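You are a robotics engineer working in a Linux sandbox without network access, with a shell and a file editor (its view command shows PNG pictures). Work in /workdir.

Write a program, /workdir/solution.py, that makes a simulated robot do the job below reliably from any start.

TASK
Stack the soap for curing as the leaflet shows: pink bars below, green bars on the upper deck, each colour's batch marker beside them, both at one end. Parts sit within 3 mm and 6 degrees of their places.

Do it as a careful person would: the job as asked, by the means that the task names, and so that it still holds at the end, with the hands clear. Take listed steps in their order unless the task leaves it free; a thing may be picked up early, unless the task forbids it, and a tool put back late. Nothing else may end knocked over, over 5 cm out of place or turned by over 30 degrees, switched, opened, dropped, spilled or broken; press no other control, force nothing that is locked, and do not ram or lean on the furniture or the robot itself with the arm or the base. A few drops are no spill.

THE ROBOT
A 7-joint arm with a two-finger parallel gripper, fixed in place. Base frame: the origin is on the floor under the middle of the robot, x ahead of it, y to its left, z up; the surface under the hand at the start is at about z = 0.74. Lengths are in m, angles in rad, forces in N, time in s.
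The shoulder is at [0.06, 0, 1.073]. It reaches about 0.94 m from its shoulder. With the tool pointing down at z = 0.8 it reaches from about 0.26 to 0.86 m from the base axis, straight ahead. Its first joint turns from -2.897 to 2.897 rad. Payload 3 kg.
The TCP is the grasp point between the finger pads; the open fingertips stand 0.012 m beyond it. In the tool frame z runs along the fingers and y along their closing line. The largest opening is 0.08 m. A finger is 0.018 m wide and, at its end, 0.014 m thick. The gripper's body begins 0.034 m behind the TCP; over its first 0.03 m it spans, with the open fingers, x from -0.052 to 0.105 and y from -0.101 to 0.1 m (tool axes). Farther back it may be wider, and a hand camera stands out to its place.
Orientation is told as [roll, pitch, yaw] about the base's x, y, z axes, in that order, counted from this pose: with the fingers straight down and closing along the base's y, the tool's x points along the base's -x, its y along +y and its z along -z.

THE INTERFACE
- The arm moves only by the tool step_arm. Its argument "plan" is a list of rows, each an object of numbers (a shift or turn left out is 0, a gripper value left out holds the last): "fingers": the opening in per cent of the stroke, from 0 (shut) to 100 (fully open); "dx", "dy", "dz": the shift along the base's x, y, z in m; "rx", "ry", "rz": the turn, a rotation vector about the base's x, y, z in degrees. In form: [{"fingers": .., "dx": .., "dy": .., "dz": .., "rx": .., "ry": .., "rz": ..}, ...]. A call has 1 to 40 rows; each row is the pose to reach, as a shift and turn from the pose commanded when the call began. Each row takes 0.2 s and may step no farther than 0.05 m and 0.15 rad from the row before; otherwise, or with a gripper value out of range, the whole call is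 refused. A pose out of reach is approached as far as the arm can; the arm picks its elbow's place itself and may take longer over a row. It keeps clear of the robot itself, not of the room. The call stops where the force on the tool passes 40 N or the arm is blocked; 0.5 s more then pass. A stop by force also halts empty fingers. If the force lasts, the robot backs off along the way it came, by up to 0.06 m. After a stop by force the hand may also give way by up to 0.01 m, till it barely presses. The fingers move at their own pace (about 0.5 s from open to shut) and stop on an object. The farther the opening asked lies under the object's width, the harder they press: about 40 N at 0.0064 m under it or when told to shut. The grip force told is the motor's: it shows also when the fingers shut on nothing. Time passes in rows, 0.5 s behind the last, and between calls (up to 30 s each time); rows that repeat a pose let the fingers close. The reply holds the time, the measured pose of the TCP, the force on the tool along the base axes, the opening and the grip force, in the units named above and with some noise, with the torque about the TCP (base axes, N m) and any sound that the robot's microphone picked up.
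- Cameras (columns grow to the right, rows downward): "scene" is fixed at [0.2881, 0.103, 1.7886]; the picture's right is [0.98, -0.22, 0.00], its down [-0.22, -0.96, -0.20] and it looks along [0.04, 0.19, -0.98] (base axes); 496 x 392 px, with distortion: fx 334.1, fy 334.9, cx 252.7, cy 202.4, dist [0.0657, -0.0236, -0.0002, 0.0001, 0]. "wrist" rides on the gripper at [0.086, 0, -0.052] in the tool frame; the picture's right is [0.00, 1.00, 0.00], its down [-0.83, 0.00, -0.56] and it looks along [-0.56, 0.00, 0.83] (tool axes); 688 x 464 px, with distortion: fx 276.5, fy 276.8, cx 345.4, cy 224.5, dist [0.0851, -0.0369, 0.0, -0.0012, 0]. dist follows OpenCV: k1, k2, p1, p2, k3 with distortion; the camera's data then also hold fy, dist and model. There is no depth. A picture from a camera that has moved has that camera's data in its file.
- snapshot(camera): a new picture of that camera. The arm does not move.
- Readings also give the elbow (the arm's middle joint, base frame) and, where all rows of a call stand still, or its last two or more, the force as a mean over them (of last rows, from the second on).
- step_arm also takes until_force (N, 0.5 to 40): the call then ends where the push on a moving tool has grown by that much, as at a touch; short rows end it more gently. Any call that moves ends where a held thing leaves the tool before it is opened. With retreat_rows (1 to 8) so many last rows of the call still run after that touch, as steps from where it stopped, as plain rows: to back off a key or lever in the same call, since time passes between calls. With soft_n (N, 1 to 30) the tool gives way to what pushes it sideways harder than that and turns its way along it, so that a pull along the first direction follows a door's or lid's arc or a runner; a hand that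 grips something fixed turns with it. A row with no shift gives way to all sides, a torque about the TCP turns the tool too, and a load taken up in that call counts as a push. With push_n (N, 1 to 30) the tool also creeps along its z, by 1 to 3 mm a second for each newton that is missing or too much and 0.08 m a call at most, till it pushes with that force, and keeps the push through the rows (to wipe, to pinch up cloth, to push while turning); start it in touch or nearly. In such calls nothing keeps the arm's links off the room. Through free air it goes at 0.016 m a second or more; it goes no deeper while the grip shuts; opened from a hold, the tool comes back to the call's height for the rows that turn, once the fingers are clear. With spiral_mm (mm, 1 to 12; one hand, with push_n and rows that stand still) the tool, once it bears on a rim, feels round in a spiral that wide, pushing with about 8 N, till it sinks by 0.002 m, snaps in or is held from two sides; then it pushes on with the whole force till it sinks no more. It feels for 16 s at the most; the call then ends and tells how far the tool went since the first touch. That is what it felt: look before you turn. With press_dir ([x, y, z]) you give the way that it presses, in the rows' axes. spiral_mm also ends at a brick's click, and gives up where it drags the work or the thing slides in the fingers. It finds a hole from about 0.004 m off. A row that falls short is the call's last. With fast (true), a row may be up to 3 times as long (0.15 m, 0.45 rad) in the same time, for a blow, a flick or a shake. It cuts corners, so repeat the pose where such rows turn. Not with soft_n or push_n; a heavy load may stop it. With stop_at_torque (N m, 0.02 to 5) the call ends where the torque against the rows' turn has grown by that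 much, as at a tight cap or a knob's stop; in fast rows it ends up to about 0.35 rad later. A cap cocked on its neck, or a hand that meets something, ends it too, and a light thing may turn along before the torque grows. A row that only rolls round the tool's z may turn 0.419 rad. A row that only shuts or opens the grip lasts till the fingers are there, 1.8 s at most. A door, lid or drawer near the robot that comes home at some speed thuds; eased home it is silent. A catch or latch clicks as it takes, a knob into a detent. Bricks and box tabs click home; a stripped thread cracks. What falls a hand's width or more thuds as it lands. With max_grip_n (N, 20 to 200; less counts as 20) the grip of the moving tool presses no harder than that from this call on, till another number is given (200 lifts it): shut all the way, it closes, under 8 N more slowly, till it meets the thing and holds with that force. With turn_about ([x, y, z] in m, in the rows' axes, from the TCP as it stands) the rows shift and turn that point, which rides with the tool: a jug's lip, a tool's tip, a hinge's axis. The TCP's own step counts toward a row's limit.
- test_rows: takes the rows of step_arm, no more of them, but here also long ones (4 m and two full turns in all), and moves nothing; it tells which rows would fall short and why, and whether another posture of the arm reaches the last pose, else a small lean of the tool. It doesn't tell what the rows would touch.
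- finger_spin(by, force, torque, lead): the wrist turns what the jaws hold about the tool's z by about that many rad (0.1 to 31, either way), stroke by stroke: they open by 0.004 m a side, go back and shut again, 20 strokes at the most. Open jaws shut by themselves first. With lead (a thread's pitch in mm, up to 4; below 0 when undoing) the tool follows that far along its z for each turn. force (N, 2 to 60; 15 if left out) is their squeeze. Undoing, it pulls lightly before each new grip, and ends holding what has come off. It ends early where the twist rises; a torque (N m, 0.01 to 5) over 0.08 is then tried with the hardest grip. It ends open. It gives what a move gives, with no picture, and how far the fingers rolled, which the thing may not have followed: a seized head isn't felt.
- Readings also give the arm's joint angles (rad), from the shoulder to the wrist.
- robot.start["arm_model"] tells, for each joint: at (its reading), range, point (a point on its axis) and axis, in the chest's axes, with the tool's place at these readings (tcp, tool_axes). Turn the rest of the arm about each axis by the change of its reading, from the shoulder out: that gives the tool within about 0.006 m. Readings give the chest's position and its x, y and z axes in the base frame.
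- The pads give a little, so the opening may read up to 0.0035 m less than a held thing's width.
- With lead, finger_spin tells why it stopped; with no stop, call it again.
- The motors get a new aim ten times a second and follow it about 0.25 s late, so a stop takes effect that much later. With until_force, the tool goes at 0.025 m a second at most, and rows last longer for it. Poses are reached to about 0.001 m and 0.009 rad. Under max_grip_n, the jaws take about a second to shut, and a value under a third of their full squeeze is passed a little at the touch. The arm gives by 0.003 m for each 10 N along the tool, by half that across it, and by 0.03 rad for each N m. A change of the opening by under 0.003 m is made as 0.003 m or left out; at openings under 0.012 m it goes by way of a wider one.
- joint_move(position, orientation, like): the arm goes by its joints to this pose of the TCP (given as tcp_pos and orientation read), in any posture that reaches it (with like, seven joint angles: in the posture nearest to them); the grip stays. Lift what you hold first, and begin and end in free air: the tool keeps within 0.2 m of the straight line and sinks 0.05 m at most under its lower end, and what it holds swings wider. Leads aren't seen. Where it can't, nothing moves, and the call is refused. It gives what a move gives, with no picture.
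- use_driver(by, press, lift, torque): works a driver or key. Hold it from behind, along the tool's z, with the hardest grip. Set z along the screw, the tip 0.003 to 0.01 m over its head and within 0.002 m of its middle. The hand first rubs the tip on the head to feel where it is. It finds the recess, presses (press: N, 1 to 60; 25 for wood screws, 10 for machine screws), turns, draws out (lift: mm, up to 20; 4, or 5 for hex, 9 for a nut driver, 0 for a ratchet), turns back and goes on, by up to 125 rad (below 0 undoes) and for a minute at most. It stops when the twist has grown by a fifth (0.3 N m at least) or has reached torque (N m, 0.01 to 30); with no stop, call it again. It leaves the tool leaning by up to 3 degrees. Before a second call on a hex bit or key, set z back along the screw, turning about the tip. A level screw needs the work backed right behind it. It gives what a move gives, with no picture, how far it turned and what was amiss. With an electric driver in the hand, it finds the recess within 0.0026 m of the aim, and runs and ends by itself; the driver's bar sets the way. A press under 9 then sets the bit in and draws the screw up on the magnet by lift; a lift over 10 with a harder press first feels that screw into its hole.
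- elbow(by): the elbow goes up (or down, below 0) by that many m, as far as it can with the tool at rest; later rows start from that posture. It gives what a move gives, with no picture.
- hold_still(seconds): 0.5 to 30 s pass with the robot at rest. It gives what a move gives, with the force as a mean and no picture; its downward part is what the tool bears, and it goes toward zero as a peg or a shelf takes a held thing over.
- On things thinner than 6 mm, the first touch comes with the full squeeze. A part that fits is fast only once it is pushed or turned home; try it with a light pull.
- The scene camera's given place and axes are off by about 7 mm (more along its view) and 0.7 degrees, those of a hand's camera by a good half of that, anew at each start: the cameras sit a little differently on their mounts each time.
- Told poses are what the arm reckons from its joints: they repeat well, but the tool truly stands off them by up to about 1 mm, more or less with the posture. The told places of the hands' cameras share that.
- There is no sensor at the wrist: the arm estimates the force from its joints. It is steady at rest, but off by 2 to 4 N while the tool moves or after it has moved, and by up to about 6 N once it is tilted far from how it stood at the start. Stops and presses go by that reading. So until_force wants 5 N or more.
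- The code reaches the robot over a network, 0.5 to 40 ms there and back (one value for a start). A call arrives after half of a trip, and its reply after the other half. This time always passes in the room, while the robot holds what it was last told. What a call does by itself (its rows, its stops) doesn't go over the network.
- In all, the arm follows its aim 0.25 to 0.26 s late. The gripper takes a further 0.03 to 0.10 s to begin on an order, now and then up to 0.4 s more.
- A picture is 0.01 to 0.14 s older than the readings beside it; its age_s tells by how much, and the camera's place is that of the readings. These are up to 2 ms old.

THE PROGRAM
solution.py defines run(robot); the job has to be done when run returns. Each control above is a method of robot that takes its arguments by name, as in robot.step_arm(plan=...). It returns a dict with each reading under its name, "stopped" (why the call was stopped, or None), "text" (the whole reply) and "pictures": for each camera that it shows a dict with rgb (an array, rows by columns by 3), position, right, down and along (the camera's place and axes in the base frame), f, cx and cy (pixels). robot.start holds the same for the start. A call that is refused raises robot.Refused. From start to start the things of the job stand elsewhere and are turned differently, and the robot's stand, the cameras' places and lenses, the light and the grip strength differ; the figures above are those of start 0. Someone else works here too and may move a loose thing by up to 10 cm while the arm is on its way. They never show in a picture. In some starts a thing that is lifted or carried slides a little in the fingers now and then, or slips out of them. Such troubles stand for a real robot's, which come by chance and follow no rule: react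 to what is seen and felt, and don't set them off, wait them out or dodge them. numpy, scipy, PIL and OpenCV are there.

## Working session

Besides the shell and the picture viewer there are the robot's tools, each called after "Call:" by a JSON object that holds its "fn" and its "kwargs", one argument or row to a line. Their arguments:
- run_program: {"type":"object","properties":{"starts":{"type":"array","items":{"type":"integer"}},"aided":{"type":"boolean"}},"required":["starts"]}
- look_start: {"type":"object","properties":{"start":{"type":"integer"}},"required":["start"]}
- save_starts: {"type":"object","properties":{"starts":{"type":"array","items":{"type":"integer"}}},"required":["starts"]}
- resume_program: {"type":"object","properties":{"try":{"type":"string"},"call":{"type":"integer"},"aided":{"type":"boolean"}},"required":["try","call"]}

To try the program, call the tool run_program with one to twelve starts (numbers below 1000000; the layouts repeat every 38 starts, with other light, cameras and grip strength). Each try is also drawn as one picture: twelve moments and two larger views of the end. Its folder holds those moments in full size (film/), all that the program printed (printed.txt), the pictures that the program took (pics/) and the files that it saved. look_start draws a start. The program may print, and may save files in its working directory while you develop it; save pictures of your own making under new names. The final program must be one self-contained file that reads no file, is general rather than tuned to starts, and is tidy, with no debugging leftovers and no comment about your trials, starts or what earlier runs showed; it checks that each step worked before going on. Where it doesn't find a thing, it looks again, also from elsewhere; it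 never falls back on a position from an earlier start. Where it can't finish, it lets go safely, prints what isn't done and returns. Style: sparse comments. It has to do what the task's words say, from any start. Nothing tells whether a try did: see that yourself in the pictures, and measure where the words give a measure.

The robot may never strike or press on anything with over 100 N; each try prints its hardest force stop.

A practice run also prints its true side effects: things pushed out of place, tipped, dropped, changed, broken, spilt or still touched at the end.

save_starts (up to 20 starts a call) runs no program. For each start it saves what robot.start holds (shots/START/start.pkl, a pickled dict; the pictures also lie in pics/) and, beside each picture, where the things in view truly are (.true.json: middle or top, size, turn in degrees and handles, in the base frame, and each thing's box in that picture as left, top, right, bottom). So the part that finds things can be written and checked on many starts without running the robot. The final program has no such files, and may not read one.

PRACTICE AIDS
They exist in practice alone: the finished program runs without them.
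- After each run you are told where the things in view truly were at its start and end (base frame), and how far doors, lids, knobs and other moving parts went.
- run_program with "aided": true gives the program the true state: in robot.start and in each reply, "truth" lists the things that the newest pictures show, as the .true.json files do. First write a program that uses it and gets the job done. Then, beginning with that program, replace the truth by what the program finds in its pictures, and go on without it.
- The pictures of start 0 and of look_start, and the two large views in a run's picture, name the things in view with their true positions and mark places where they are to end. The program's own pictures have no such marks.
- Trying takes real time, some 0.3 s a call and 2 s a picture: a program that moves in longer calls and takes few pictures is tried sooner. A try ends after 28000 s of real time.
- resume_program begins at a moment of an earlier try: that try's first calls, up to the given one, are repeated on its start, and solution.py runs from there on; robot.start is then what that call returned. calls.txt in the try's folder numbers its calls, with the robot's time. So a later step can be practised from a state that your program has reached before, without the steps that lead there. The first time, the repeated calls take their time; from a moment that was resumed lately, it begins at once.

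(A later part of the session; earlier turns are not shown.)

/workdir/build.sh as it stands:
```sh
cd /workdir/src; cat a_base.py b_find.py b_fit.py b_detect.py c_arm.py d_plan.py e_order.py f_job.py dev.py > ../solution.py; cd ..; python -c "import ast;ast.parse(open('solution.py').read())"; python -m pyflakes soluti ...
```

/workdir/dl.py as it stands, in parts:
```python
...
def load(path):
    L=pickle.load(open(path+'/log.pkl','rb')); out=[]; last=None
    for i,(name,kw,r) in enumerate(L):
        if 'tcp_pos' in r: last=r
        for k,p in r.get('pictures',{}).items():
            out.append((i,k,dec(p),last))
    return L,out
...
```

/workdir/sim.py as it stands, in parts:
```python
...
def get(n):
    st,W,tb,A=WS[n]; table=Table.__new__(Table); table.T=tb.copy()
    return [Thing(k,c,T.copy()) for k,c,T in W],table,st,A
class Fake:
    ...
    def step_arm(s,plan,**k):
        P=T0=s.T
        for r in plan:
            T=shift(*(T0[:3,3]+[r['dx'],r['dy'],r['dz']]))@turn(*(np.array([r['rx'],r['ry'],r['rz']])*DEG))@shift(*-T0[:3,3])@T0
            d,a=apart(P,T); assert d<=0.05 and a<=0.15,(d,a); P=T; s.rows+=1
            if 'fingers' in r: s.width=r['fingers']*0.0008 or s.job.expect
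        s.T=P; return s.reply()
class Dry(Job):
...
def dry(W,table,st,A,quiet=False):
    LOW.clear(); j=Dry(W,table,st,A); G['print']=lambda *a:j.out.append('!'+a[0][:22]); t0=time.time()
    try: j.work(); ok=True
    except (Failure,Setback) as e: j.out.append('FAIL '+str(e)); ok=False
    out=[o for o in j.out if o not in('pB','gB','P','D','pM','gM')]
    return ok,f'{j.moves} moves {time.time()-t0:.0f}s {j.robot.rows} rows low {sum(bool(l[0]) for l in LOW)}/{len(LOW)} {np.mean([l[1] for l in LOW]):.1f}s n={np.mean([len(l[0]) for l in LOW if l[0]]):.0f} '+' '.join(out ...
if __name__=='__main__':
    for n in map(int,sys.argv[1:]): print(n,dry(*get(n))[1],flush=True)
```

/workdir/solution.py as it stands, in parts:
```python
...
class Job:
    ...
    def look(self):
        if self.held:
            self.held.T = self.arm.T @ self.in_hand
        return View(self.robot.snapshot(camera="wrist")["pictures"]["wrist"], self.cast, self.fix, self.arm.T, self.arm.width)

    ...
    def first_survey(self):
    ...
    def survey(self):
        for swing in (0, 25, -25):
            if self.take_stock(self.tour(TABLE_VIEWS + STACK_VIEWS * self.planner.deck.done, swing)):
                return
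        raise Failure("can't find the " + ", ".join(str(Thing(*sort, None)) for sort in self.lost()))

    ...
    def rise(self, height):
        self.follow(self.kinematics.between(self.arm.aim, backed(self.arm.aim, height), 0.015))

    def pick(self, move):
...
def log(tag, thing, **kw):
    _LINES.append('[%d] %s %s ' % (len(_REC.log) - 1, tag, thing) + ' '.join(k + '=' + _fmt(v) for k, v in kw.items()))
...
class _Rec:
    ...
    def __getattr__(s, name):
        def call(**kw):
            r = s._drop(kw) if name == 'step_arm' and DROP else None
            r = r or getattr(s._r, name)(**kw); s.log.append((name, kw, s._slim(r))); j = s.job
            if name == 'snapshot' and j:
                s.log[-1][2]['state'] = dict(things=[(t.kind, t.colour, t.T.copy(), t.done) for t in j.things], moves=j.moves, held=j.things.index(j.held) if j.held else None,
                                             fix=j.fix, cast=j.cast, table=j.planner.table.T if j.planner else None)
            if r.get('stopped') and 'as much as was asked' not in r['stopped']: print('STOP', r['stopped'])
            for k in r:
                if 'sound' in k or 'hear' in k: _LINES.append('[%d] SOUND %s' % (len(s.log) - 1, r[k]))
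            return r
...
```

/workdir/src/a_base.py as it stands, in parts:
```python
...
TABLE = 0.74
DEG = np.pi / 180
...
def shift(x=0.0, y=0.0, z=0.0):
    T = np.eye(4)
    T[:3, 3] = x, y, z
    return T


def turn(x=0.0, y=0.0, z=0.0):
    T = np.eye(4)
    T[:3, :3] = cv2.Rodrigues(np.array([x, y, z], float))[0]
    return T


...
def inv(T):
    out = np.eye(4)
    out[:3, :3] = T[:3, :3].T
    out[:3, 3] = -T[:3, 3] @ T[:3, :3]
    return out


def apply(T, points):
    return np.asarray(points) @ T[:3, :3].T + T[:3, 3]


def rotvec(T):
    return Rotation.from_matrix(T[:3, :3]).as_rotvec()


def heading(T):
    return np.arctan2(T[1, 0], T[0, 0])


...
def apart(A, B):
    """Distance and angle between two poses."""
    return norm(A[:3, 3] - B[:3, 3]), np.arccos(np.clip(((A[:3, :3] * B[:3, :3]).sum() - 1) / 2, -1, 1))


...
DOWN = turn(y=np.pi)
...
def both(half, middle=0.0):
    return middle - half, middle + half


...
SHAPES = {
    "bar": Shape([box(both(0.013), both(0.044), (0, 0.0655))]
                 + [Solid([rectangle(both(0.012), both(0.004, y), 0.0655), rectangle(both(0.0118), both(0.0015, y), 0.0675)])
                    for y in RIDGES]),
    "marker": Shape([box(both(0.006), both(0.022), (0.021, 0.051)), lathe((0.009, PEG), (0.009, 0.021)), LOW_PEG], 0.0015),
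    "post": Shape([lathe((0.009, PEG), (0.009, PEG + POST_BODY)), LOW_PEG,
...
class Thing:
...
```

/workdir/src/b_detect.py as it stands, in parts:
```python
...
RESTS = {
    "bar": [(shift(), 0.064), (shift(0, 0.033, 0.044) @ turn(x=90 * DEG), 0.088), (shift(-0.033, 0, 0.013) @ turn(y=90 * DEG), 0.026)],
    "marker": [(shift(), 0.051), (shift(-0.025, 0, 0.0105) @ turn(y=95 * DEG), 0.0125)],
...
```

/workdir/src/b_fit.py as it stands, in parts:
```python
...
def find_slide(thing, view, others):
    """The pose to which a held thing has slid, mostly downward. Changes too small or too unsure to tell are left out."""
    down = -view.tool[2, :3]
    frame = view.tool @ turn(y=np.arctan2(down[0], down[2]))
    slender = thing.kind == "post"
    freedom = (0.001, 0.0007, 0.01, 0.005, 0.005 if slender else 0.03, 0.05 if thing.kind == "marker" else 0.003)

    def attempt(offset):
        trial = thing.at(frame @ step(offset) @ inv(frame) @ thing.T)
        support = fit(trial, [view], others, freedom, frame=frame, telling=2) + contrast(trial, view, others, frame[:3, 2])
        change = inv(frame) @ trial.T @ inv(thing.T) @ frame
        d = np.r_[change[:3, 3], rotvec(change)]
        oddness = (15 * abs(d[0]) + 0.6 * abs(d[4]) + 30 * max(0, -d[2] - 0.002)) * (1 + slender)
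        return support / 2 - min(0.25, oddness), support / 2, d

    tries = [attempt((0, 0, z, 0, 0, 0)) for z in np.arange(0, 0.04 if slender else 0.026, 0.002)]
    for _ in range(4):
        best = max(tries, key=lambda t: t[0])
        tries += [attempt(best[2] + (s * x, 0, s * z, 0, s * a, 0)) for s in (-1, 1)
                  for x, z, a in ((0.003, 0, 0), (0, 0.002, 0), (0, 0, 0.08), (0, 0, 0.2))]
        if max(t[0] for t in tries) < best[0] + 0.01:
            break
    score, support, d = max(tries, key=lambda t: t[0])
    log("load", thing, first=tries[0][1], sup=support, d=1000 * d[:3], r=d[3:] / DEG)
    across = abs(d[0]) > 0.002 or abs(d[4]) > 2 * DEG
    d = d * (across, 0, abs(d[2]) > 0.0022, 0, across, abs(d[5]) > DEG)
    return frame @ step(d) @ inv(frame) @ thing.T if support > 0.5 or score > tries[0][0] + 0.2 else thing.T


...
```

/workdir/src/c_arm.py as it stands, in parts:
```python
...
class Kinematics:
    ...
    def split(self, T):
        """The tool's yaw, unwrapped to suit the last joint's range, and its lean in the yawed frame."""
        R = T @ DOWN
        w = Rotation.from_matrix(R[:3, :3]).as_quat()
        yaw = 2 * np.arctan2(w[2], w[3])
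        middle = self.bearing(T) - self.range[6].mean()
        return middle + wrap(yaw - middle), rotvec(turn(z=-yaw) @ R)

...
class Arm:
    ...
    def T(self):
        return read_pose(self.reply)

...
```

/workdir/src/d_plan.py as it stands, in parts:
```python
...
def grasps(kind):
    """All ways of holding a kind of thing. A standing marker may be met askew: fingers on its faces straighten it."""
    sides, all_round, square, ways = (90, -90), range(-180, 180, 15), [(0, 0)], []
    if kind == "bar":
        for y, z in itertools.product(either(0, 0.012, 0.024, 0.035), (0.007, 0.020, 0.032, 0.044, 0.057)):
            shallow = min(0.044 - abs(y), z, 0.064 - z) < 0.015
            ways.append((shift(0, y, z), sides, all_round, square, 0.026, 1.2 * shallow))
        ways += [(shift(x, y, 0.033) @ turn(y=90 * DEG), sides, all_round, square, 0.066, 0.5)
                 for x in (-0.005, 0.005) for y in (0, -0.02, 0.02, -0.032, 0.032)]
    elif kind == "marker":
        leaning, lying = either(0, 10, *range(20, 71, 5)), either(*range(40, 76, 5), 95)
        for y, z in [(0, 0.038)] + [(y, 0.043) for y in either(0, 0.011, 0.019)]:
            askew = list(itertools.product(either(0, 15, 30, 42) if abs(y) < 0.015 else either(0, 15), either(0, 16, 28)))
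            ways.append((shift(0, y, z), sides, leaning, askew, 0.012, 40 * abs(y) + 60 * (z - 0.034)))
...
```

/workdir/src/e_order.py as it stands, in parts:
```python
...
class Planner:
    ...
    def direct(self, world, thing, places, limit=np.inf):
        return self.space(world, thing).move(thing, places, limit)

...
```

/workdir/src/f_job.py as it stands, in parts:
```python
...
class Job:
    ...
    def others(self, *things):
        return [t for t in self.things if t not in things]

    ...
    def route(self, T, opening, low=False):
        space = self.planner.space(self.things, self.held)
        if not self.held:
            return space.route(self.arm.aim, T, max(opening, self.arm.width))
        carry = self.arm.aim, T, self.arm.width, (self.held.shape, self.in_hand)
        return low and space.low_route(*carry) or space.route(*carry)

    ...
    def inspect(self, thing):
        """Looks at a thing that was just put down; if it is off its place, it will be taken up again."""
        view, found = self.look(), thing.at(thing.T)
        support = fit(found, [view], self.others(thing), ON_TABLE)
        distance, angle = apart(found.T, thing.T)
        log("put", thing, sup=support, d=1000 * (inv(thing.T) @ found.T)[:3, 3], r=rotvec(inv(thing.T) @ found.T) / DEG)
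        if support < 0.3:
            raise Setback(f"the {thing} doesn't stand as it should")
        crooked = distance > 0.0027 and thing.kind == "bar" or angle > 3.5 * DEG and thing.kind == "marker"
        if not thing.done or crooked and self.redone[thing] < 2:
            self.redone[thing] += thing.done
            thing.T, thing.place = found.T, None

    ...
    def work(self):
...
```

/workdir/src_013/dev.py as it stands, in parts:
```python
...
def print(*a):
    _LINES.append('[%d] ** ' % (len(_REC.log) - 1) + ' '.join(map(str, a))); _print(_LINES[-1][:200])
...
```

View /workdir/runs/014_start47/film.png

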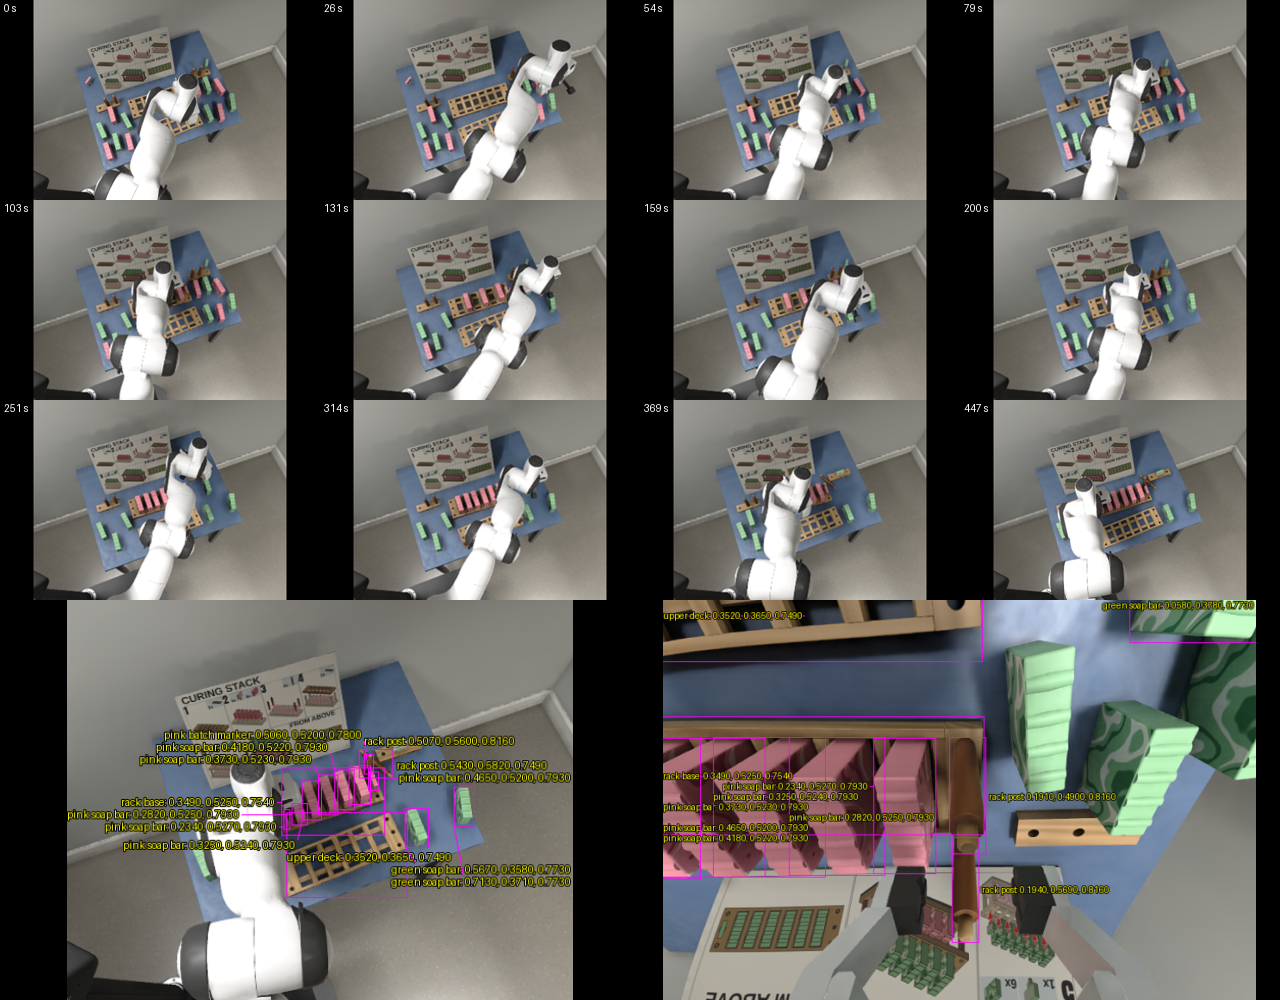

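```bash
cd /workdir; grep -v stock runs/014_start47/log.txt | awk -F'[][]' '$2>=200' | cut -c1-170; grep -v stock runs/014_start57/log.txt | awk -F'[][]' '$2>=70 && $2<=250' | cut -c1-170 | grep -v "travel\|locate\|load\|down"
```

```text
[200] down green bar off=(-0.5 0.1 -4.9) r=(-0.1 -0.1 -0.3) touched=True short=-0.10 f=(0.4 1.6 -1.1)
[203] put green bar sup=0.87 d=(0.8 -1.1 0.0) r=(0.0 0.0 0.1)
[203] MOVE post cost=0.00 to=('post', 'brown')
[203] travel None rows=10 top=911.00
[205] locate post kept=0.87 best=0.89 moved=0.1mm/2.4°
[207] grip post width=17.30 off=(-0.5 0.3 0.4) r=(-0.2 -0.3 0.1) lean=0.00 at=(0.0 0.0 95.0)
[208] travel post rows=15 top=895.40
[210] load post first=0.70 sup=0.70 d=(-0.2 0.8 0.0) r=(0.1 -0.0 -0.0)
[210] locate base kept=0.70 best=0.81 moved=1.4mm/0.5°
[212] down post off=(0.8 -0.4 -17.8) r=(0.1 0.1 -0.0) touched=True short=-0.30 f=(-0.5 1.1 1.3)
[215] put post sup=0.77 d=(0.2 0.1 0.0) r=(0.0 0.0 -0.6)
[215] MOVE post cost=0.00 to=('post', 'brown')
[215] travel None rows=12 top=911.00
[217] locate post kept=0.87 best=0.90 moved=0.4mm/1.5°
[219] grip post width=17.30 off=(-0.1 -0.0 0.2) r=(0.1 0.1 -0.2) lean=0.00 at=(0.0 0.0 95.0)
[220] travel post rows=19 top=931.20
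[221] ** STOP stopped in row 14: the held thing left the tool; the commanded pose is now the measured one
[221] ** Setback: the post slipped out.
[239] offer post at=(542.5 581.5 749.0) z=(-1.0 0.0 0.0) score=0.73 sup=0.81 fill=0.90 seen=4.00
[239] offer post at=(550.1 566.9 749.0) z=(-1.0 0.0 0.0) score=0.61 sup=0.46 fill=0.79 seen=3.81
[239] offer post at=(533.4 599.4 749.0) z=(-1.0 0.0 0.0) score=0.59 sup=0.49 fill=0.77 seen=4.39
[239] offer post at=(65.4 587.5 803.5) z=(0.0 0.0 1.0) score=0.49 sup=0.33 fill=0.66 seen=3.61
[239] offer post at=(110.4 583.0 803.5) z=(0.0 0.0 1.0) score=0.42 sup=0.36 fill=0.57 seen=4.70
[239] offer post at=(85.9 541.0 803.5) z=(0.0 0.0 1.0) score=0.35 sup=0.21 fill=0.26 seen=3.41
[248] offer post at=(542.2 581.5 749.0) z=(-1.0 0.0 0.0) score=0.67 sup=0.90 fill=0.81 seen=3.99
[248] offer post at=(537.2 591.5 749.0) z=(-1.0 0.0 0.0) score=0.56 sup=0.57 fill=0.78 seen=3.95
[248] offer post at=(549.2 567.7 749.0) z=(-1.0 0.0 0.0) score=0.52 sup=0.54 fill=0.75 seen=3.97
[248] offer post at=(345.5 616.8 803.5) z=(0.0 0.0 1.0) score=0.49 sup=0.02 fill=0.25 seen=0.71
[248] offer post at=(323.6 613.7 803.5) z=(0.0 0.0 1.0) score=0.46 sup=0.07 fill=0.38 seen=0.49
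[248] examined post n=4 at=(542.2 581.5 749.0) z=(-1.0 0.0 0.0)
[248] MOVE post cost=0.05 to=('post', 'brown')
[248] travel None rows=15 top=909.00
[250] locate post kept=0.85 best=0.85 moved=0.5mm/2.5°
[252] grip post width=17.30 off=(0.1 0.3 0.2) r=(-0.2 -0.0 -0.1) lean=0.00 at=(0.0 0.0 95.0)
[253] travel post rows=27 top=931.20
[256] load post first=0.76 sup=0.76 d=(0.4 0.4 0.4) r=(0.2 0.1 -0.0)
[256] locate base kept=0.28 best=0.75 moved=1.1mm/0.3°
[258] down post off=(-0.1 0.1 -18.3) r=(0.1 -0.0 -0.3) touched=True short=0.00 f=(0.2 0.1 0.3)
[261] put post sup=0.75 d=(0.4 -0.4 0.0) r=(0.0 0.0 -1.4)
[261] MOVE post cost=0.01 to=('post', 'brown')
[261] travel None rows=12 top=909.00
[263] locate post kept=0.81 best=0.84 moved=0.7mm/1.4°
[265] grip post width=17.30 off=(-0.5 0.0 -0.4) r=(-0.1 0.1 0.0) lean=0.00 at=(0.0 0.0 95.0)
[266] travel post rows=10 top=894.60
[268] load post first=0.63 sup=0.64 d=(-0.2 0.6 0.6) r=(0.1 -0.1 -0.0)
[268] locate base kept=0.43 best=0.62 moved=3.9mm/0.0°
[270] down post off=(0.0 -0.1 -18.0) r=(-0.0 0.1 0.1) touched=True short=13.00 f=(-0.4 2.2 -0.4)
[271] load post first=0.64 sup=0.64 d=(0.2 0.5 0.3) r=(-0.1 0.0 -0.0)
[274] down post off=(0.8 0.0 -18.3) r=(-0.0 0.1 0.1) touched=True short=-0.00 f=(0.1 0.2 0.4)
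[277] put post sup=0.72 d=(-0.6 -2.6 0.0) r=(0.0 0.0 0.3)
[277] ** Not finished: there is no room or reach for moving the post.
[72] put pink bar sup=0.81 d=(0.2 0.8 0.0) r=(0.0 0.0 -0.2)
[72] MOVE pink bar cost=3.49 to=('bar', 'pink')
[76] grip pink bar width=25.90 off=(-0.3 0.1 -0.2) r=(-0.1 -0.3 -0.3) lean=0.00 at=(0.0 0.0 57.0)
[78] ** STOP stopped in row 6: the held thing left the tool; the commanded pose is now the measured one
[78] ** Setback: the pink bar slipped out.
[96] offer pink bar at=(583.7 212.5 753.0) z=(-1.0 0.0 0.0) score=0.84 sup=0.68 fill=0.95 seen=5.29
[96] offer pink bar at=(562.9 209.8 753.0) z=(-1.0 0.0 0.0) score=0.55 sup=0.17 fill=0.71 seen=5.67
[96] offer pink bar at=(586.9 229.0 753.0) z=(-1.0 0.0 0.0) score=0.53 sup=0.36 fill=0.74 seen=5.72
[96] offer pink bar at=(579.2 189.4 773.0) z=(0.0 0.0 1.0) score=0.48 sup=0.23 fill=0.74 seen=4.38
[106] ridges green bar a=1.75 b=0.00
[106] examined green bar n=4 at=(636.5 183.1 773.0) z=(0.0 0.0 1.0)
[115] offer pink bar at=(583.7 213.3 753.0) z=(-1.0 0.0 0.0) score=0.89 sup=0.64 fill=0.93 seen=3.66
[115] offer pink bar at=(526.4 466.1 784.0) z=(0.0 1.0 0.0) score=0.68 sup=0.31 fill=0.34 seen=0.70
[115] offer pink bar at=(569.3 202.0 753.0) z=(-1.0 0.0 0.0) score=0.58 sup=0.32 fill=0.79 seen=3.61
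[115] offer pink bar at=(520.1 492.5 784.0) z=(0.0 1.0 0.0) score=0.54 sup=0.33 fill=0.33 seen=0.83
[115] offer pink bar at=(593.0 221.3 753.0) z=(-1.0 0.0 0.0) score=0.54 sup=0.30 fill=0.91 seen=3.59
[115] ridges pink bar a=-2.75 b=2.75
[115] examined pink bar n=4 at=(584.5 212.2 753.0) z=(1.0 0.0 -0.0)
[115] MOVE pink bar cost=4.36 to=('bar', 'pink')
[119] grip pink bar width=25.90 off=(-0.5 0.3 -0.1) r=(0.0 -0.1 -0.1) lean=0.00 at=(0.0 -12.0 57.0)
[128] put pink bar sup=0.85 d=(0.1 -0.8 0.0) r=(0.0 0.0 0.2)
[128] MOVE pink bar cost=4.68 to=('bar', 'pink')
[132] grip pink bar width=25.90 off=(-1.0 0.2 -0.5) r=(-0.1 -0.4 -0.1) lean=0.00 at=(0.0 -35.0 57.0)
[140] put pink bar sup=0.92 d=(1.1 1.7 0.0) r=(0.0 0.0 0.0)
[140] MOVE green bar cost=1.07 to=table
[144] grip green bar width=25.90 off=(-0.5 -0.2 -0.1) r=(-0.2 0.2 -0.0) lean=0.00 at=(0.0 0.0 44.0)
[153] put green bar sup=0.85 d=(0.4 1.3 0.0) r=(0.0 0.0 -0.4)
[153] MOVE green bar cost=1.58 to=table
[157] grip green bar width=25.90 off=(-0.7 0.7 0.1) r=(-0.1 0.0 0.1) lean=0.00 at=(0.0 -12.0 44.0)
[165] put green bar sup=0.76 d=(1.0 1.2 0.0) r=(0.0 0.0 -0.2)
[165] MOVE pink bar cost=8.62 to=table
[169] grip pink bar width=65.90 off=(-0.6 -0.0 0.4) r=(0.0 0.0 0.0) lean=15.00 at=(5.0 20.0 33.0)
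[179] put pink bar sup=0.55 d=(-0.2 0.0 1.3) r=(0.0 0.1 0.0)
[179] MOVE pink bar cost=9.22 to=table
[184] grip pink bar width=25.90 off=(0.0 0.2 0.2) r=(0.4 0.1 0.0) lean=15.00 at=(0.0 24.0 57.0)
[188] ** Setback: something new is in the way.
[207] MOVE pink bar cost=8.64 to=table
[210] ** Setback: something new is in the way.
[219] put pink bar sup=0.54 d=(0.8 -1.4 0.0) r=(0.0 0.0 -0.5)
[246] ridges pink bar a=1.75 b=0.00
[246] examined pink bar n=4 at=(534.5 105.2 773.0) z=(0.0 0.0 1.0)
[246] MOVE pink bar cost=3.33 to=('bar', 'pink')
[250] grip pink bar width=25.90 off=(-0.3 0.1 0.2) r=(-0.1 -0.0 -0.2) lean=0.00 at=(0.0 0.0 57.0)
```

```bash
cd /workdir; python -c "import mujoco" 2>&1 | tail -1; python -c "import pybullet" 2>&1 | tail -1; python -c "import numba" 2>&1 | tail -1; which gcc cc g++ clang; python - <<'E'
p='src/b_fit.py'; s=open(p).read()
s=s.replace('''    across = abs(d[0]) > 0.002 or abs(d[4]) > 2 * DEG
    d = d * (across, 0, abs(d[2]) > 0.0022, 0, across, abs(d[5]) > DEG)''','''    pivoted = abs(d[0]) > 0.004 or abs(d[4]) > 2 * DEG
    d = d * (1 if pivoted else 0.5 * (thing.kind == "bar"), 0, abs(d[2]) > 0.0022, 0, pivoted, abs(d[5]) > DEG)''')
open(p,'w').write(s)
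p='src/f_job.py'; s=open(p).read()
s=s.replace('''        if not thing.done or crooked and self.redone[thing] < 2:''','''        if not thing.done or crooked and self.redone[thing] < 2 and self.planner.direct(self.others(thing), found, [thing.place]):''')
open(p,'w').write(s)
E
python rl.py 014_start57 187,188,210,219 2; cat dl.py
```

```text
ModuleNotFoundError: No module named 'pybullet'
ModuleNotFoundError: No module named 'numba'
# dev helpers: load logs
import pickle, cv2, numpy as np, json, glob, os
def dec(p):
    p=dict(p); 
    if p['rgb'].ndim<3 or p['rgb'].shape[-1]!=3: p['rgb']=cv2.imdecode(p['rgb'],1)
    return p
def load(path):
    L=pickle.load(open(path+'/log.pkl','rb')); out=[]; last=None
    for i,(name,kw,r) in enumerate(L):
        if 'tcp_pos' in r: last=r
        for k,p in r.get('pictures',{}).items():
            out.append((i,k,dec(p),last))
    return L,out
def truth(n):
    out={}
    for f in sorted(glob.glob(f'shots/{n}/pics/*.true.json')):
        for t in json.load(open(f))['things']: out[tuple(t['centre'])]=t
    return list(out.values())
def code(*names):
    g={'log':lambda *a,**k:None}
    for n in names: exec(compile(open(f'/workdir/src/{n}.py').read(),f'src/{n}.py','exec'),g)
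    return gwhich: no gcc in (/usr/local/sbin:/usr/local/bin:/usr/sbin:/usr/bin:/sbin:/bin)
which: no cc in (/usr/local/sbin:/usr/local/bin:/usr/sbin:/usr/bin:/sbin:/bin)
which: no g++ in (/usr/local/sbin:/usr/local/bin:/usr/sbin:/usr/bin:/sbin:/bin)
which: no clang in (/usr/local/sbin:/usr/local/bin:/usr/sbin:/usr/bin:/sbin:/bin)
Traceback (most recent call last):
  File "/workdir/rl.py", line 25, in <module>
    v,W,h=unpack(S[i]); im=draw(v,W); cv2.putText(im,str(i),(5,25),0,0.8,(0,255,255),2); ims.append(im)
                 ~^^^
KeyError: 187
```

View /workdir/v/a.png

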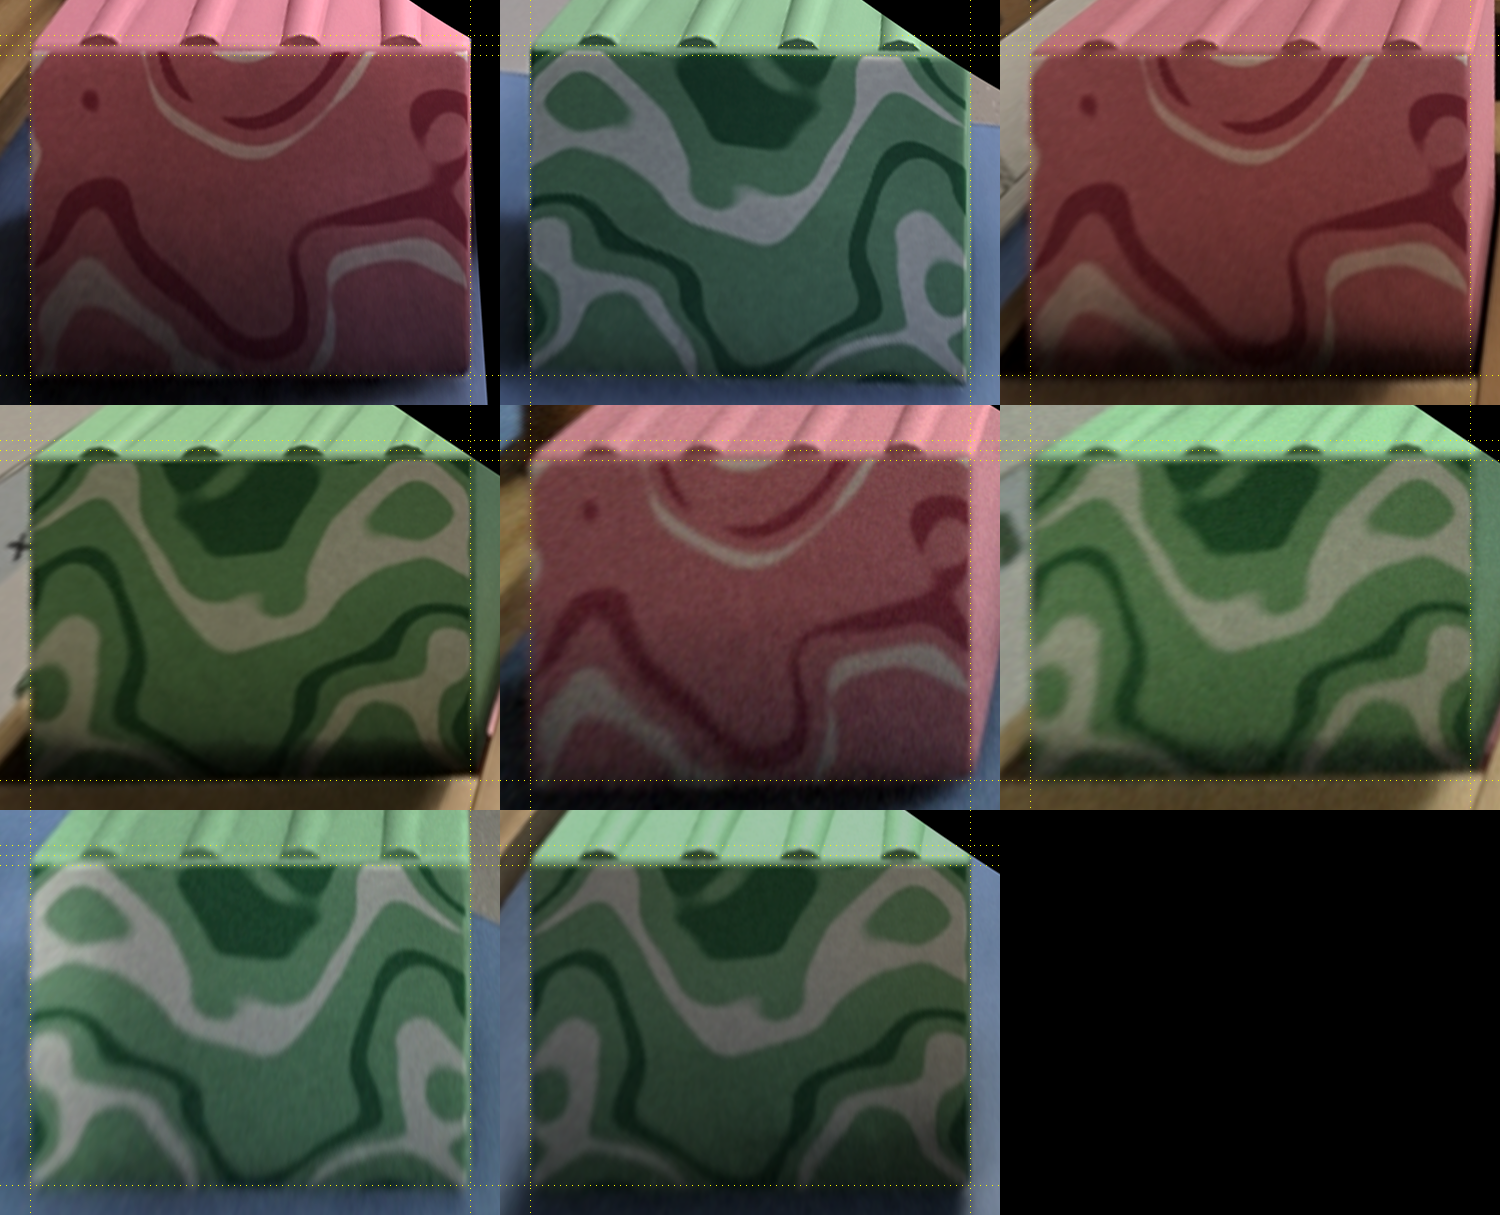

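```bash
cd /workdir; python -c "import mujoco; print(mujoco.__version__)"; grep -n "pivoted" src/b_fit.py | head -3; python rl.py 014_start57 188,210 2; grep -v stock runs/014_start57/log.txt | awk -F'[][]' '$2>=165 && $2<=220' | cut -c1-150
```

```text
3.10.0
121:    pivoted = abs(d[0]) > 0.004 or abs(d[4]) > 2 * DEG
122:    d = d * (1 if pivoted else 0.5 * (thing.kind == "bar"), 0, abs(d[2]) > 0.0022, 0, pivoted, abs(d[5]) > DEG)
[165] put green bar sup=0.76 d=(1.0 1.2 0.0) r=(0.0 0.0 -0.2)
[165] MOVE pink bar cost=8.62 to=table
[165] travel None rows=17 top=860.00
[167] locate pink bar kept=0.48 best=0.59 moved=1.2mm/0.1°
[169] grip pink bar width=65.90 off=(-0.6 -0.0 0.4) r=(0.0 0.0 0.0) lean=15.00 at=(5.0 20.0 33.0)
[170] travel pink bar rows=29 top=837.10
[174] load pink bar first=0.73 sup=0.88 d=(-1.0 -1.2 -0.8) r=(0.0 0.8 -0.1)
[176] down pink bar off=(4.4 0.2 -1.4) r=(0.1 -0.1 0.2) touched=True short=-0.97 f=(0.2 -0.5 2.9)
[179] put pink bar sup=0.55 d=(-0.2 0.0 1.3) r=(0.0 0.1 0.0)
[179] MOVE pink bar cost=9.22 to=table
[179] travel None rows=21 top=873.00
[182] locate pink bar kept=0.31 best=0.81 moved=1.4mm/0.4°
[184] grip pink bar width=25.90 off=(0.0 0.2 0.2) r=(0.4 0.1 0.0) lean=15.00 at=(0.0 24.0 57.0)
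[185] travel pink bar rows=24 top=858.84
[188] load pink bar first=0.30 sup=0.38 d=(-0.3 0.4 1.4) r=(0.0 0.1 0.0)
[188] ** Setback: something new is in the way.
[207] MOVE pink bar cost=8.64 to=table
[207] travel pink bar rows=32 top=1010.99
[210] load pink bar first=0.33 sup=0.33 d=(-0.6 -0.4 -3.1) r=(-0.0 0.7 -0.0)
[210] ** Setback: something new is in the way.
[211] travel pink bar rows=7 top=870.32
[213] load pink bar first=0.33 sup=0.33 d=(-0.4 -0.5 -2.9) r=(-0.0 0.6 -0.0)
[215] down pink bar off=(4.8 0.3 -1.3) r=(-0.0 -0.1 -0.0) touched=False short=-2.63 f=(-0.1 -0.7 5.3)
[216] load pink bar first=0.31 sup=0.34 d=(-3.9 -0.7 -1.8) r=(-0.0 1.4 -0.0)
[219] put pink bar sup=0.54 d=(0.8 -1.4 0.0) r=(0.0 0.0 -0.5)
```

View /workdir/v/a.png

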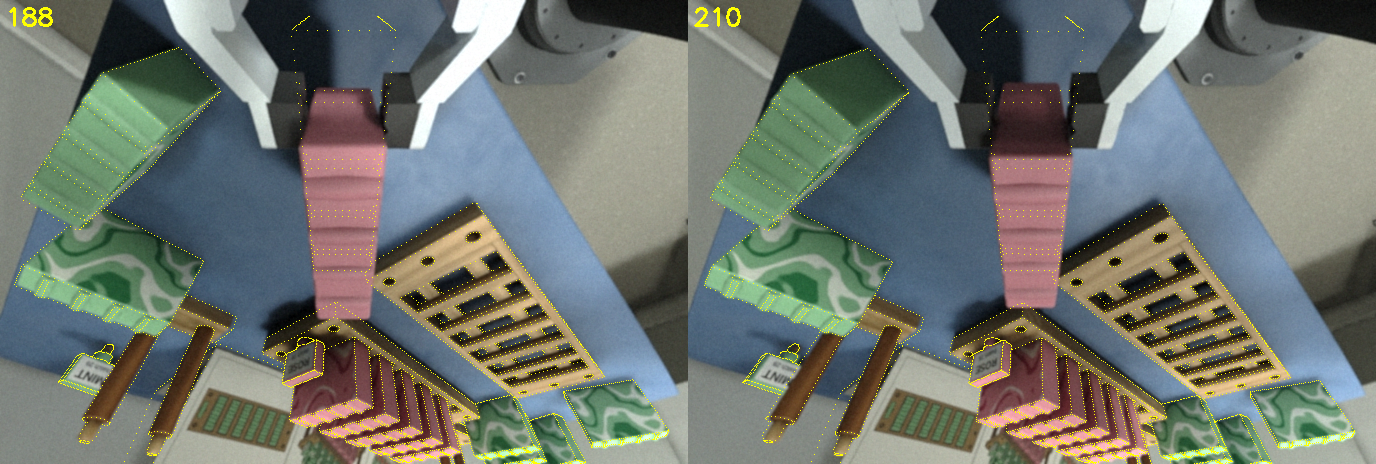

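```bash
cd /workdir; cat > carries.py <<'E'
# record every carry of the dry runs
from sim import *
def pack(j):
    P=j.planner; flat=[p for s in P.steps for p in s]
    return [(t.kind,t.colour,t.T.copy(),flat.index(t.place) if t.place in flat else None,t.pose) for t in j.things]
def rebuild(n,state):
    W0,table,st,A=get(n); W=[Thing(k,c,T.copy()) for k,c,T,_,_ in state]
    A=shift(*apply(table.T,(0,-0.1,0.33)))@turn(z=heading(table.T)+np.pi/2)@DOWN
    j=Dry(W,table,st,A); flat=[p for s in j.planner.steps for p in s]
    for t,s in zip(W,state):
        if s[3] is not None: t.place,t.pose=flat[s[3]],s[4]
    return j
if __name__=='__main__':
    out=[]
    _t=Job.travel
    def travel(s,T,opening=None):
        if s.held: out.append((n,pack(s),s.things.index(s.held),s.in_hand.copy(),[s.arm.aim]+s.route(T,None,True)))
        _t(s,T,opening)
    Dry.travel=travel
    for n in map(int,sys.argv[2:]): print(n,dry(*get(n))[1],flush=True)
    pickle.dump(out,open(sys.argv[1],'wb'))
E
cat > drop.py <<'E'
# drop a carried thing in a small physics model made of my own shapes
from sim import *
import mujoco
C=pickle.load(open('c0.pkl','rb'))+pickle.load(open('c1.pkl','rb'))
def quat(T): x,y,z,w=Rotation.from_matrix(T[:3,:3]).as_quat(); return f'{w} {x} {y} {z}'
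def vec(v): return ' '.join(map(str,v))
def geoms(kind):
    B=lambda b:f'<geom type="box" pos="{vec(b.mean(1))}" size="{vec((b[:,1]-b[:,0])/2)}"/>'
    Cy=lambda r,a,b:f'<geom type="cylinder" pos="0 0 {(a+b)/2}" size="{r} {(b-a)/2}" condim="6"/>'
    if kind=='bar': return B(np.array([both(.013),both(.044),(0,.066)]))
    if kind=='post': return Cy(.009,.013,.108)+Cy(.0045,0,.121)
    if kind=='marker': return B(SHAPES[kind].boxes[0])+Cy(.009,.013,.021)+Cy(.0045,0,.013)
    if kind=='leaflet': return '<geom type="mesh" mesh="leaf"/>'
    return ''.join(B(b) for b in SHAPES[kind].boxes)
def drop(seed,kind):
    rng=np.random.default_rng(seed); CC=[c for c in C if c[1][c[2]][0]==kind]
    w=np.array([len(c[4]) for c in CC],float); n,state,h,H,rows=CC[rng.choice(len(CC),p=w/w.sum())]
    table=get(n)[1]; k=rng.integers(0,len(rows)-3); T=rows[k]@H; v=(rows[k+1][:3,3]-rows[k][:3,3])/0.2
    state=[list(s) for s in state]; state[h][2:4]=T,None
    free=[i for i,s in enumerate(state) if s[0]=='bar' or i==h]
    xml=f'<mujoco><option timestep="0.001" cone="elliptic" impratio="3"/><default><geom friction="0.7 0.005 0.0003" solref="0.005 0.8" density="900"/></default><asset><mesh name="leaf" vertex="{vec(SHAPES["leaflet"].solids[0].corners.ravel())}"/></asset><worldbody><geom type="plane" size="3 3 1"/>'
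    xml+=f'<body pos="{vec(table.T[:3,3])}" quat="{quat(table.T)}"><geom type="box" pos="0 0 -0.02" size="{vec(table.half)} 0.02"/></body>'
    for i,s in enumerate(state): xml+=f'<body pos="{vec(s[2][:3,3])}" quat="{quat(s[2])}">'+'<freejoint/>'*(i in free)+geoms(s[0])+'</body>'
    m=mujoco.MjModel.from_xml_string(xml+'</worldbody></mujoco>'); d=mujoco.MjData(m); a=6*free.index(h)
    om=rng.normal(0,0.5,3)+rows[k][:3,1]*rng.normal(0,1.5)+rotvec(rows[k+1]@inv(rows[k]))/0.2
    d.qvel[a:a+3]=v-np.cross(om,T[:3,:3]@SHAPES[kind].centre); d.qvel[a+3:a+6]=om@T[:3,:3]
    mujoco.mj_step(m,d,2500)
    for q,i in zip(d.qpos.reshape(-1,7),free):
        P=shift(*q[:3]); P[:3,:3]=Rotation.from_quat(q[[4,5,6,3]]).as_matrix(); dd,aa=apart(P,state[i][2])
        if i==h or dd>0.004 or aa>0.1:
            if state[i][0]=='post': P=P@turn(z=np.arctan2(P[2,1],P[2,0])+np.pi)
            state[i][2:4]=P,None
    return n,state,h
if __name__=='__main__':
    out={}
    for kind,N in (('bar',120),('post',60),('marker',60),('deck',24)):
        for s in range(N): out[kind,s]=drop(s,kind)
        R=[out[kind,s] for s in range(N)]; T=np.array([st[h][2] for n,st,h in R]); low=np.array([apply(t,SHAPES[kind].cloud)[:,2].min() for t in T])
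        ax=abs(T[:,2,:3]); print(kind,'floor',(low<0.5).sum(),'upright',(T[:,2,2]>.99).sum(),'upside',(T[:,2,2]<-.99).sum(),'flat',(ax[:,0]>.99).sum(),'on end',(ax[:,1]>.99).sum(),'tilted',(ax.max(1)<.99).sum(),'raised',(low>TABLE+.004).sum(),flush=True)
    pickle.dump(out,open('drops.pkl','wb'))
E
export OMP_NUM_THREADS=1 OPENBLAS_NUM_THREADS=1; python carries.py c0.pkl 0 1 2 3 4 5 6 7 8 9 & python carries.py c1.pkl 10 11 12 13 14 15 16 17 18 19; wait; time python drop.py
```

```text
10 4 moves 66s 199 rows low 8/8 0.2s n=22 pM11/34,20 FAIL there is no room or reach for moving the pink bar
11 4 moves 87s 215 rows low 6/8 0.3s n=21 pM/14,10 FAIL there is no room or reach for moving the pink bar
12 4 moves 61s 227 rows low 8/8 0.2s n=28 FAIL there is no room or reach for moving the pink bar
13 4 moves 62s 206 rows low 8/8 0.1s n=22 FAIL there is no room or reach for moving the pink bar
0 9 moves 325s 436 rows low 18/18 0.3s n=22 gB>table(62s) P>deck(77s) gB>table(48s) pB>table(49s) pM10/25,70>holder(23s) pM6/25,25 FAIL there is no room or reach for moving the pink bar
14 4 moves 87s 230 rows low 8/8 0.1s n=28 FAIL there is no room or reach for moving the pink bar
15 4 moves 46s 258 rows low 8/8 0.2s n=32 FAIL there is no room or reach for moving the pink bar
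1 4 moves 91s 264 rows low 8/8 0.2s n=33 FAIL there is no room or reach for moving the pink bar
2 4 moves 75s 249 rows low 8/8 0.7s n=30 FAIL there is no room or reach for moving the pink bar
Still running in the background as job /tmp/bash_jobs.1000/0493da792a61 (pid 6227).
```

```bash
cd /workdir; kill -- -$(cat /tmp/bash_jobs.1000/0493da792a61/pid); sed -i 's/(0.007, 0.020, 0.032, 0.044, 0.057)/(0.007, 0.020, 0.033, 0.0455, 0.0585)/; s/z, 0.064 - z) < 0.015/z, 0.0655 - z) < 0.015/' src/d_plan.py; sed -i 's/"bar": \[(shift(), 0.064)/"bar": [(shift(), 0.0655)/' src/b_detect.py
export OMP_NUM_THREADS=1 OPENBLAS_NUM_THREADS=1; timeout 500 python carries.py c0.pkl 0 1 2 3 4 5 6 7 8 9 & timeout 500 python carries.py c1.pkl 10 11 12 13 14 15 16 17 18 19; wait
```

```text
10 19 moves 16s 943 rows low 38/38 0.1s n=22 pM11/34,20 pB4 gM/25,25 gB5
0 23 moves 27s 1128 rows low 46/46 0.1s n=23 pB4 pB5 gB/15,15>table P>deck gB>table pM10/25,70>holder pM5/25,25 gB4
11 20 moves 20s 1062 rows low 38/40 0.1s n=25 pM/14,10 pB4 pB5 gB4>table gM/19,10
1 19 moves 16s 1010 rows low 38/38 0.1s n=24 pB4 pB5 gM4/25,25 gB4
12 21 moves 16s 1090 rows low 42/42 0.1s n=24 pB4 pB5 gB>table gB4>table gB5/15,15
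2 19 moves 18s 987 rows low 38/38 0.1s n=24 pB4 gB4
13 19 moves 25s 974 rows low 38/38 0.2s n=22 pB4 pB5 gM4/29,25 gB4 gB5/15,15
3 21 moves 27s 1075 rows low 42/42 0.2s n=24 pB5 pB5 P>deck pM4/25,25 gB/15,15>table gM4/30,30 gB4
14 20 moves 16s 984 rows low 40/40 0.1s n=22 pB4 pB5 gB>table gB5/15,15
15 20 moves 18s 1057 rows low 40/40 0.2s n=25 pB5 pB5 gB4>table gB5/15,15
4 19 moves 25s 952 rows low 38/38 0.2s n=23 pB4 pB5 gB5/15,15
16 22 moves 21s 1107 rows low 44/44 0.1s n=22 pB4 pB4 pB4 gB>table P>deck pM15/57,55>holder gM/20,20 gB5/15,15 gB7/15,15
5 19 moves 36s 971 rows low 38/38 0.3s n=23 pM4/22,20 pB4 pB6 gB5/15,15
17 20 moves 16s 1078 rows low 40/40 0.2s n=25 pB5 pB5 gB>table gB5 gB6/15,15
18 20 moves 22s 1050 rows low 38/40 0.2s n=24 gB6/15,15>table gB4
6 21 moves 27s 1044 rows low 42/42 0.2s n=23 pB4 P>deck pM14/30,10>deck gB4
19 19 moves 19s 915 rows low 38/38 0.2s n=21 pB4 pB5 gM4 gB5/15,15
7 19 moves 20s 947 rows low 38/38 0.2s n=23 pM/20,20 pB4 pB4 gB5 gB5/15,15
8 19 moves 15s 933 rows low 38/38 0.1s n=22 pB/15,15 pB5 pB5 gB5/15,15
9 23 moves 19s 1164 rows low 44/46 0.1s n=22 pB5 P>deck P/15,15>deck gM7/30,30>holder gB>table gB5/15,15
```

```bash
cd /workdir; export OMP_NUM_THREADS=1 OPENBLAS_NUM_THREADS=1; time python drop.py; cat > rec.py <<'E'
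# can the planner recover from the sampled drops?
from carries import *
import multiprocessing as mp
D=pickle.load(open('drops.pkl','rb'))
class Enough(Exception): pass
def trial(key,full=False):
    n,state,h=D[key]
    if min(s[2][2,3] for s in state)<0.5: return key,None,'floor'
    j=rebuild(n,state); th=j.things[h]; t0=time.time(); G['print']=lambda *a:j.out.append('!'+a[0][:30]); nm=j.next_move
    def nxt():
        if not full and not j.held and all(t.T[2,2]>0.99 for t in j.things) and (th.done or j.moves>7): raise Enough
        return nm()
    j.next_move=nxt; T=th.T; tb=inv(j.planner.table.T)
    desc=f'L{n} {th.colour[0]} at {np.round(1000*apply(tb,th.centre)).astype(int)} z={np.round(T[2,:3],1)}'
    try: j.work(); ok=True
    except Enough: ok=True
    except (Failure,Setback) as e: j.out.append('FAIL '+str(e)[:60].replace('there is no room or reach for moving the ','')); ok=False
    return key,ok,f'{desc} {j.moves}mv {time.time()-t0:.0f}s '+' '.join(j.out[-9:])
if __name__=='__main__':
    keys=[]
    for a in sys.argv[1:]:
        k,r=a.split(':'); keys+=[(k,i) for p in r.split(',') for i in (range(*map(int,p.split('-'))) if '-' in p else [int(p)])]
    res=[]
    with mp.Pool(2) as P, open('rec.txt','w') as f:
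        for key,ok,txt in P.imap_unordered(trial,keys):
            res.append((key,ok)); f.write(f'{key[0]} {key[1]} {ok} {txt}\n'); f.flush()
    print({k:Counter(ok for key,ok in res if key[0]==k) for k in dict(keys)})
E
timeout 500 python rec.py deck:0-10 post:0-14; cat rec.txt
```

```text
bar floor 0 upright 84 upside 0 flat 9 on end 1 tilted 26 raised 32
post floor 0 upright 4 upside 0 flat 41 on end 0 tilted 15 raised 10
marker floor 0 upright 8 upside 2 flat 21 on end 8 tilted 21 raised 11
deck floor 0 upright 16 upside 6 flat 0 on end 0 tilted 2 raised 3
{'deck': Counter({True: 8, False: 2}), 'post': Counter({False: 10, True: 4})}
deck 0 True L12 w at [   0 -195    9] z=[0. 0. 1.] 1mv 1s D
deck 2 True L5 w at [  -2 -208    9] z=[0. 0. 1.] 1mv 0s D
deck 3 True L1 w at [   2 -177    9] z=[-0.  0.  1.] 1mv 0s D
deck 4 True L18 w at [  3 -21 145] z=[-0. -0.  1.] 1mv 0s D
deck 5 True L16 w at [   6 -186    9] z=[0. 0. 1.] 1mv 0s D
deck 6 True L10 w at [  -5 -133    9] z=[-0.  0.  1.] 1mv 0s D
deck 1 False L10 w at [ -10 -147    9] z=[-0. -0. -1.] 0mv 4s FAIL deck
deck 8 True L6 w at [   0 -207    9] z=[0. 0. 1.] 1mv 1s D
deck 9 True L17 w at [ 17 -20 145] z=[-0. -0.  1.] 1mv 0s D
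deck 7 False L12 w at [   3 -224    9] z=[-0. -0. -1.] 0mv 4s FAIL deck
post 0 False L12 b at [-8 26  9] z=[-1. -0.  0.] 3mv 3s P P P FAIL post
post 1 False L9 b at [-181  -86    9] z=[-1. -0.  0.] 1mv 2s P FAIL post
post 2 False L5 b at [211 -54   9] z=[-1.  0.  0.] 3mv 2s P P P FAIL post
post 3 True L1 b at [-279 -117    9] z=[-1. -0.  0.] 2mv 3s gB>table P9/15,75
post 5 True L15 b at [-226   23   76] z=[-0. -0.  1.] 1mv 0s P
post 6 False L10 b at [ -11 -117    9] z=[-1. -0. -0.] 3mv 2s P P P FAIL post
post 7 True L11 b at [ 130 -138   27] z=[-1. -0.  0.] 2mv 3s gB>table P8/45,45
post 8 False L6 b at [ 173 -123    9] z=[-1.  0.  0.] 3mv 2s P P P FAIL post
post 9 False L17 b at [-96  64   9] z=[-1. -0. -0.] 3mv 3s P P P FAIL post
post 10 False L19 b at [103  53   9] z=[-1. -0.  0.] 3mv 3s P P P FAIL post
post 11 False L2 b at [ -94 -111    9] z=[-1. -0.  0.] 1mv 2s P FAIL post
post 12 True L4 b at [ 118 -113   23] z=[-1.   0.  -0.3] 2mv 2s P6>table P9/15,75
post 13 False L17 b at [-194  -42    9] z=[-1.  0. -0.] 3mv 2s P P P FAIL post
post 4 False L18 b at [ 206 -115    9] z=[-1.  0.  0.] 70mv 119s gB4>table gB>table gB4>table gB>table gB4>table gB>table gB4>table gB>table FAIL too many setbacks
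real	0m57.871s
user	0m53.514s
sys	0m0.136s
src/f_job.py:252: RuntimeWarning: invalid value encountered in arccos
  log("grip", thing, width=1000 * self.arm.width, off=1000 * off[:3, 3], r=rotvec(off) / DEG, lean=np.arccos(-T[2, 2]) / DEG, at=1000 * grasp.after[:3, 3])
```

```bash
cd /workdir; cat > src/t_drop.py <<'E'

def _work(self):
    self.first_survey(); self.begun = True
    rng = np.random.default_rng(int(1e4 * abs(self.first.f[0]))); P = self.planner
    jobs = [(('post', 'brown'), p) for p in P.steps[1]] + [(('marker', 'pink'), P.steps[0][0]), (('marker', 'green'), P.steps[0][0])]
    for sort, place in jobs:
        moves = [m for t in self.things if t.sort == sort for m in [P.direct(self.things, t, [place])] if m]
        if not moves: continue
        move = min(moves, key=lambda m: m.cost)
        try: self.pick(move)
        except Setback as e: print(e); continue
        rows = self.route(shift(z=place.depth + 0.032) @ move.goal @ inv(self.in_hand), None, True)
        k = rng.integers(1, min(18, len(rows) - 2)); plan = []
        for i, T in enumerate(rows[:k + 2]):
            plan.append(dict(zip(("dx", "dy", "dz", "rx", "ry", "rz"), map(float, np.r_[T[:3, 3] - self.arm.aim[:3, 3], rotvec(T @ inv(self.arm.aim)) / DEG]))))
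            if i >= k: plan[-1]['fingers'] = min(100, (self.arm.width + 0.004) / 0.0008)
        self.arm.reply = self.robot.step_arm(plan=plan); self.arm.aim = self.arm.T
        log('DROP', self.held, k=k, of=len(rows), at=1000 * apply(inv(P.table.T) @ self.arm.T @ self.in_hand, self.held.shape.centre))
        self.things.remove(self.held); self.held = None
        self.look(); self.look(); self.rise(0.06); self.look()
    try: self.survey()
    finally:
        for t in self.things:
            if t.kind in ('post', 'marker'): log('REST', t, at=1000 * apply(inv(P.table.T), t.centre), z=t.T[2, :3])
        self.look()
Job.work = _work
E
sh build.sh; cat src/t_drop.py >> solution.py; sed -i "s/if r.get('stopped') and 'as much/if 0 and r.get('stopped') and 'as much/" solution.py
```

```text
(no output)
```

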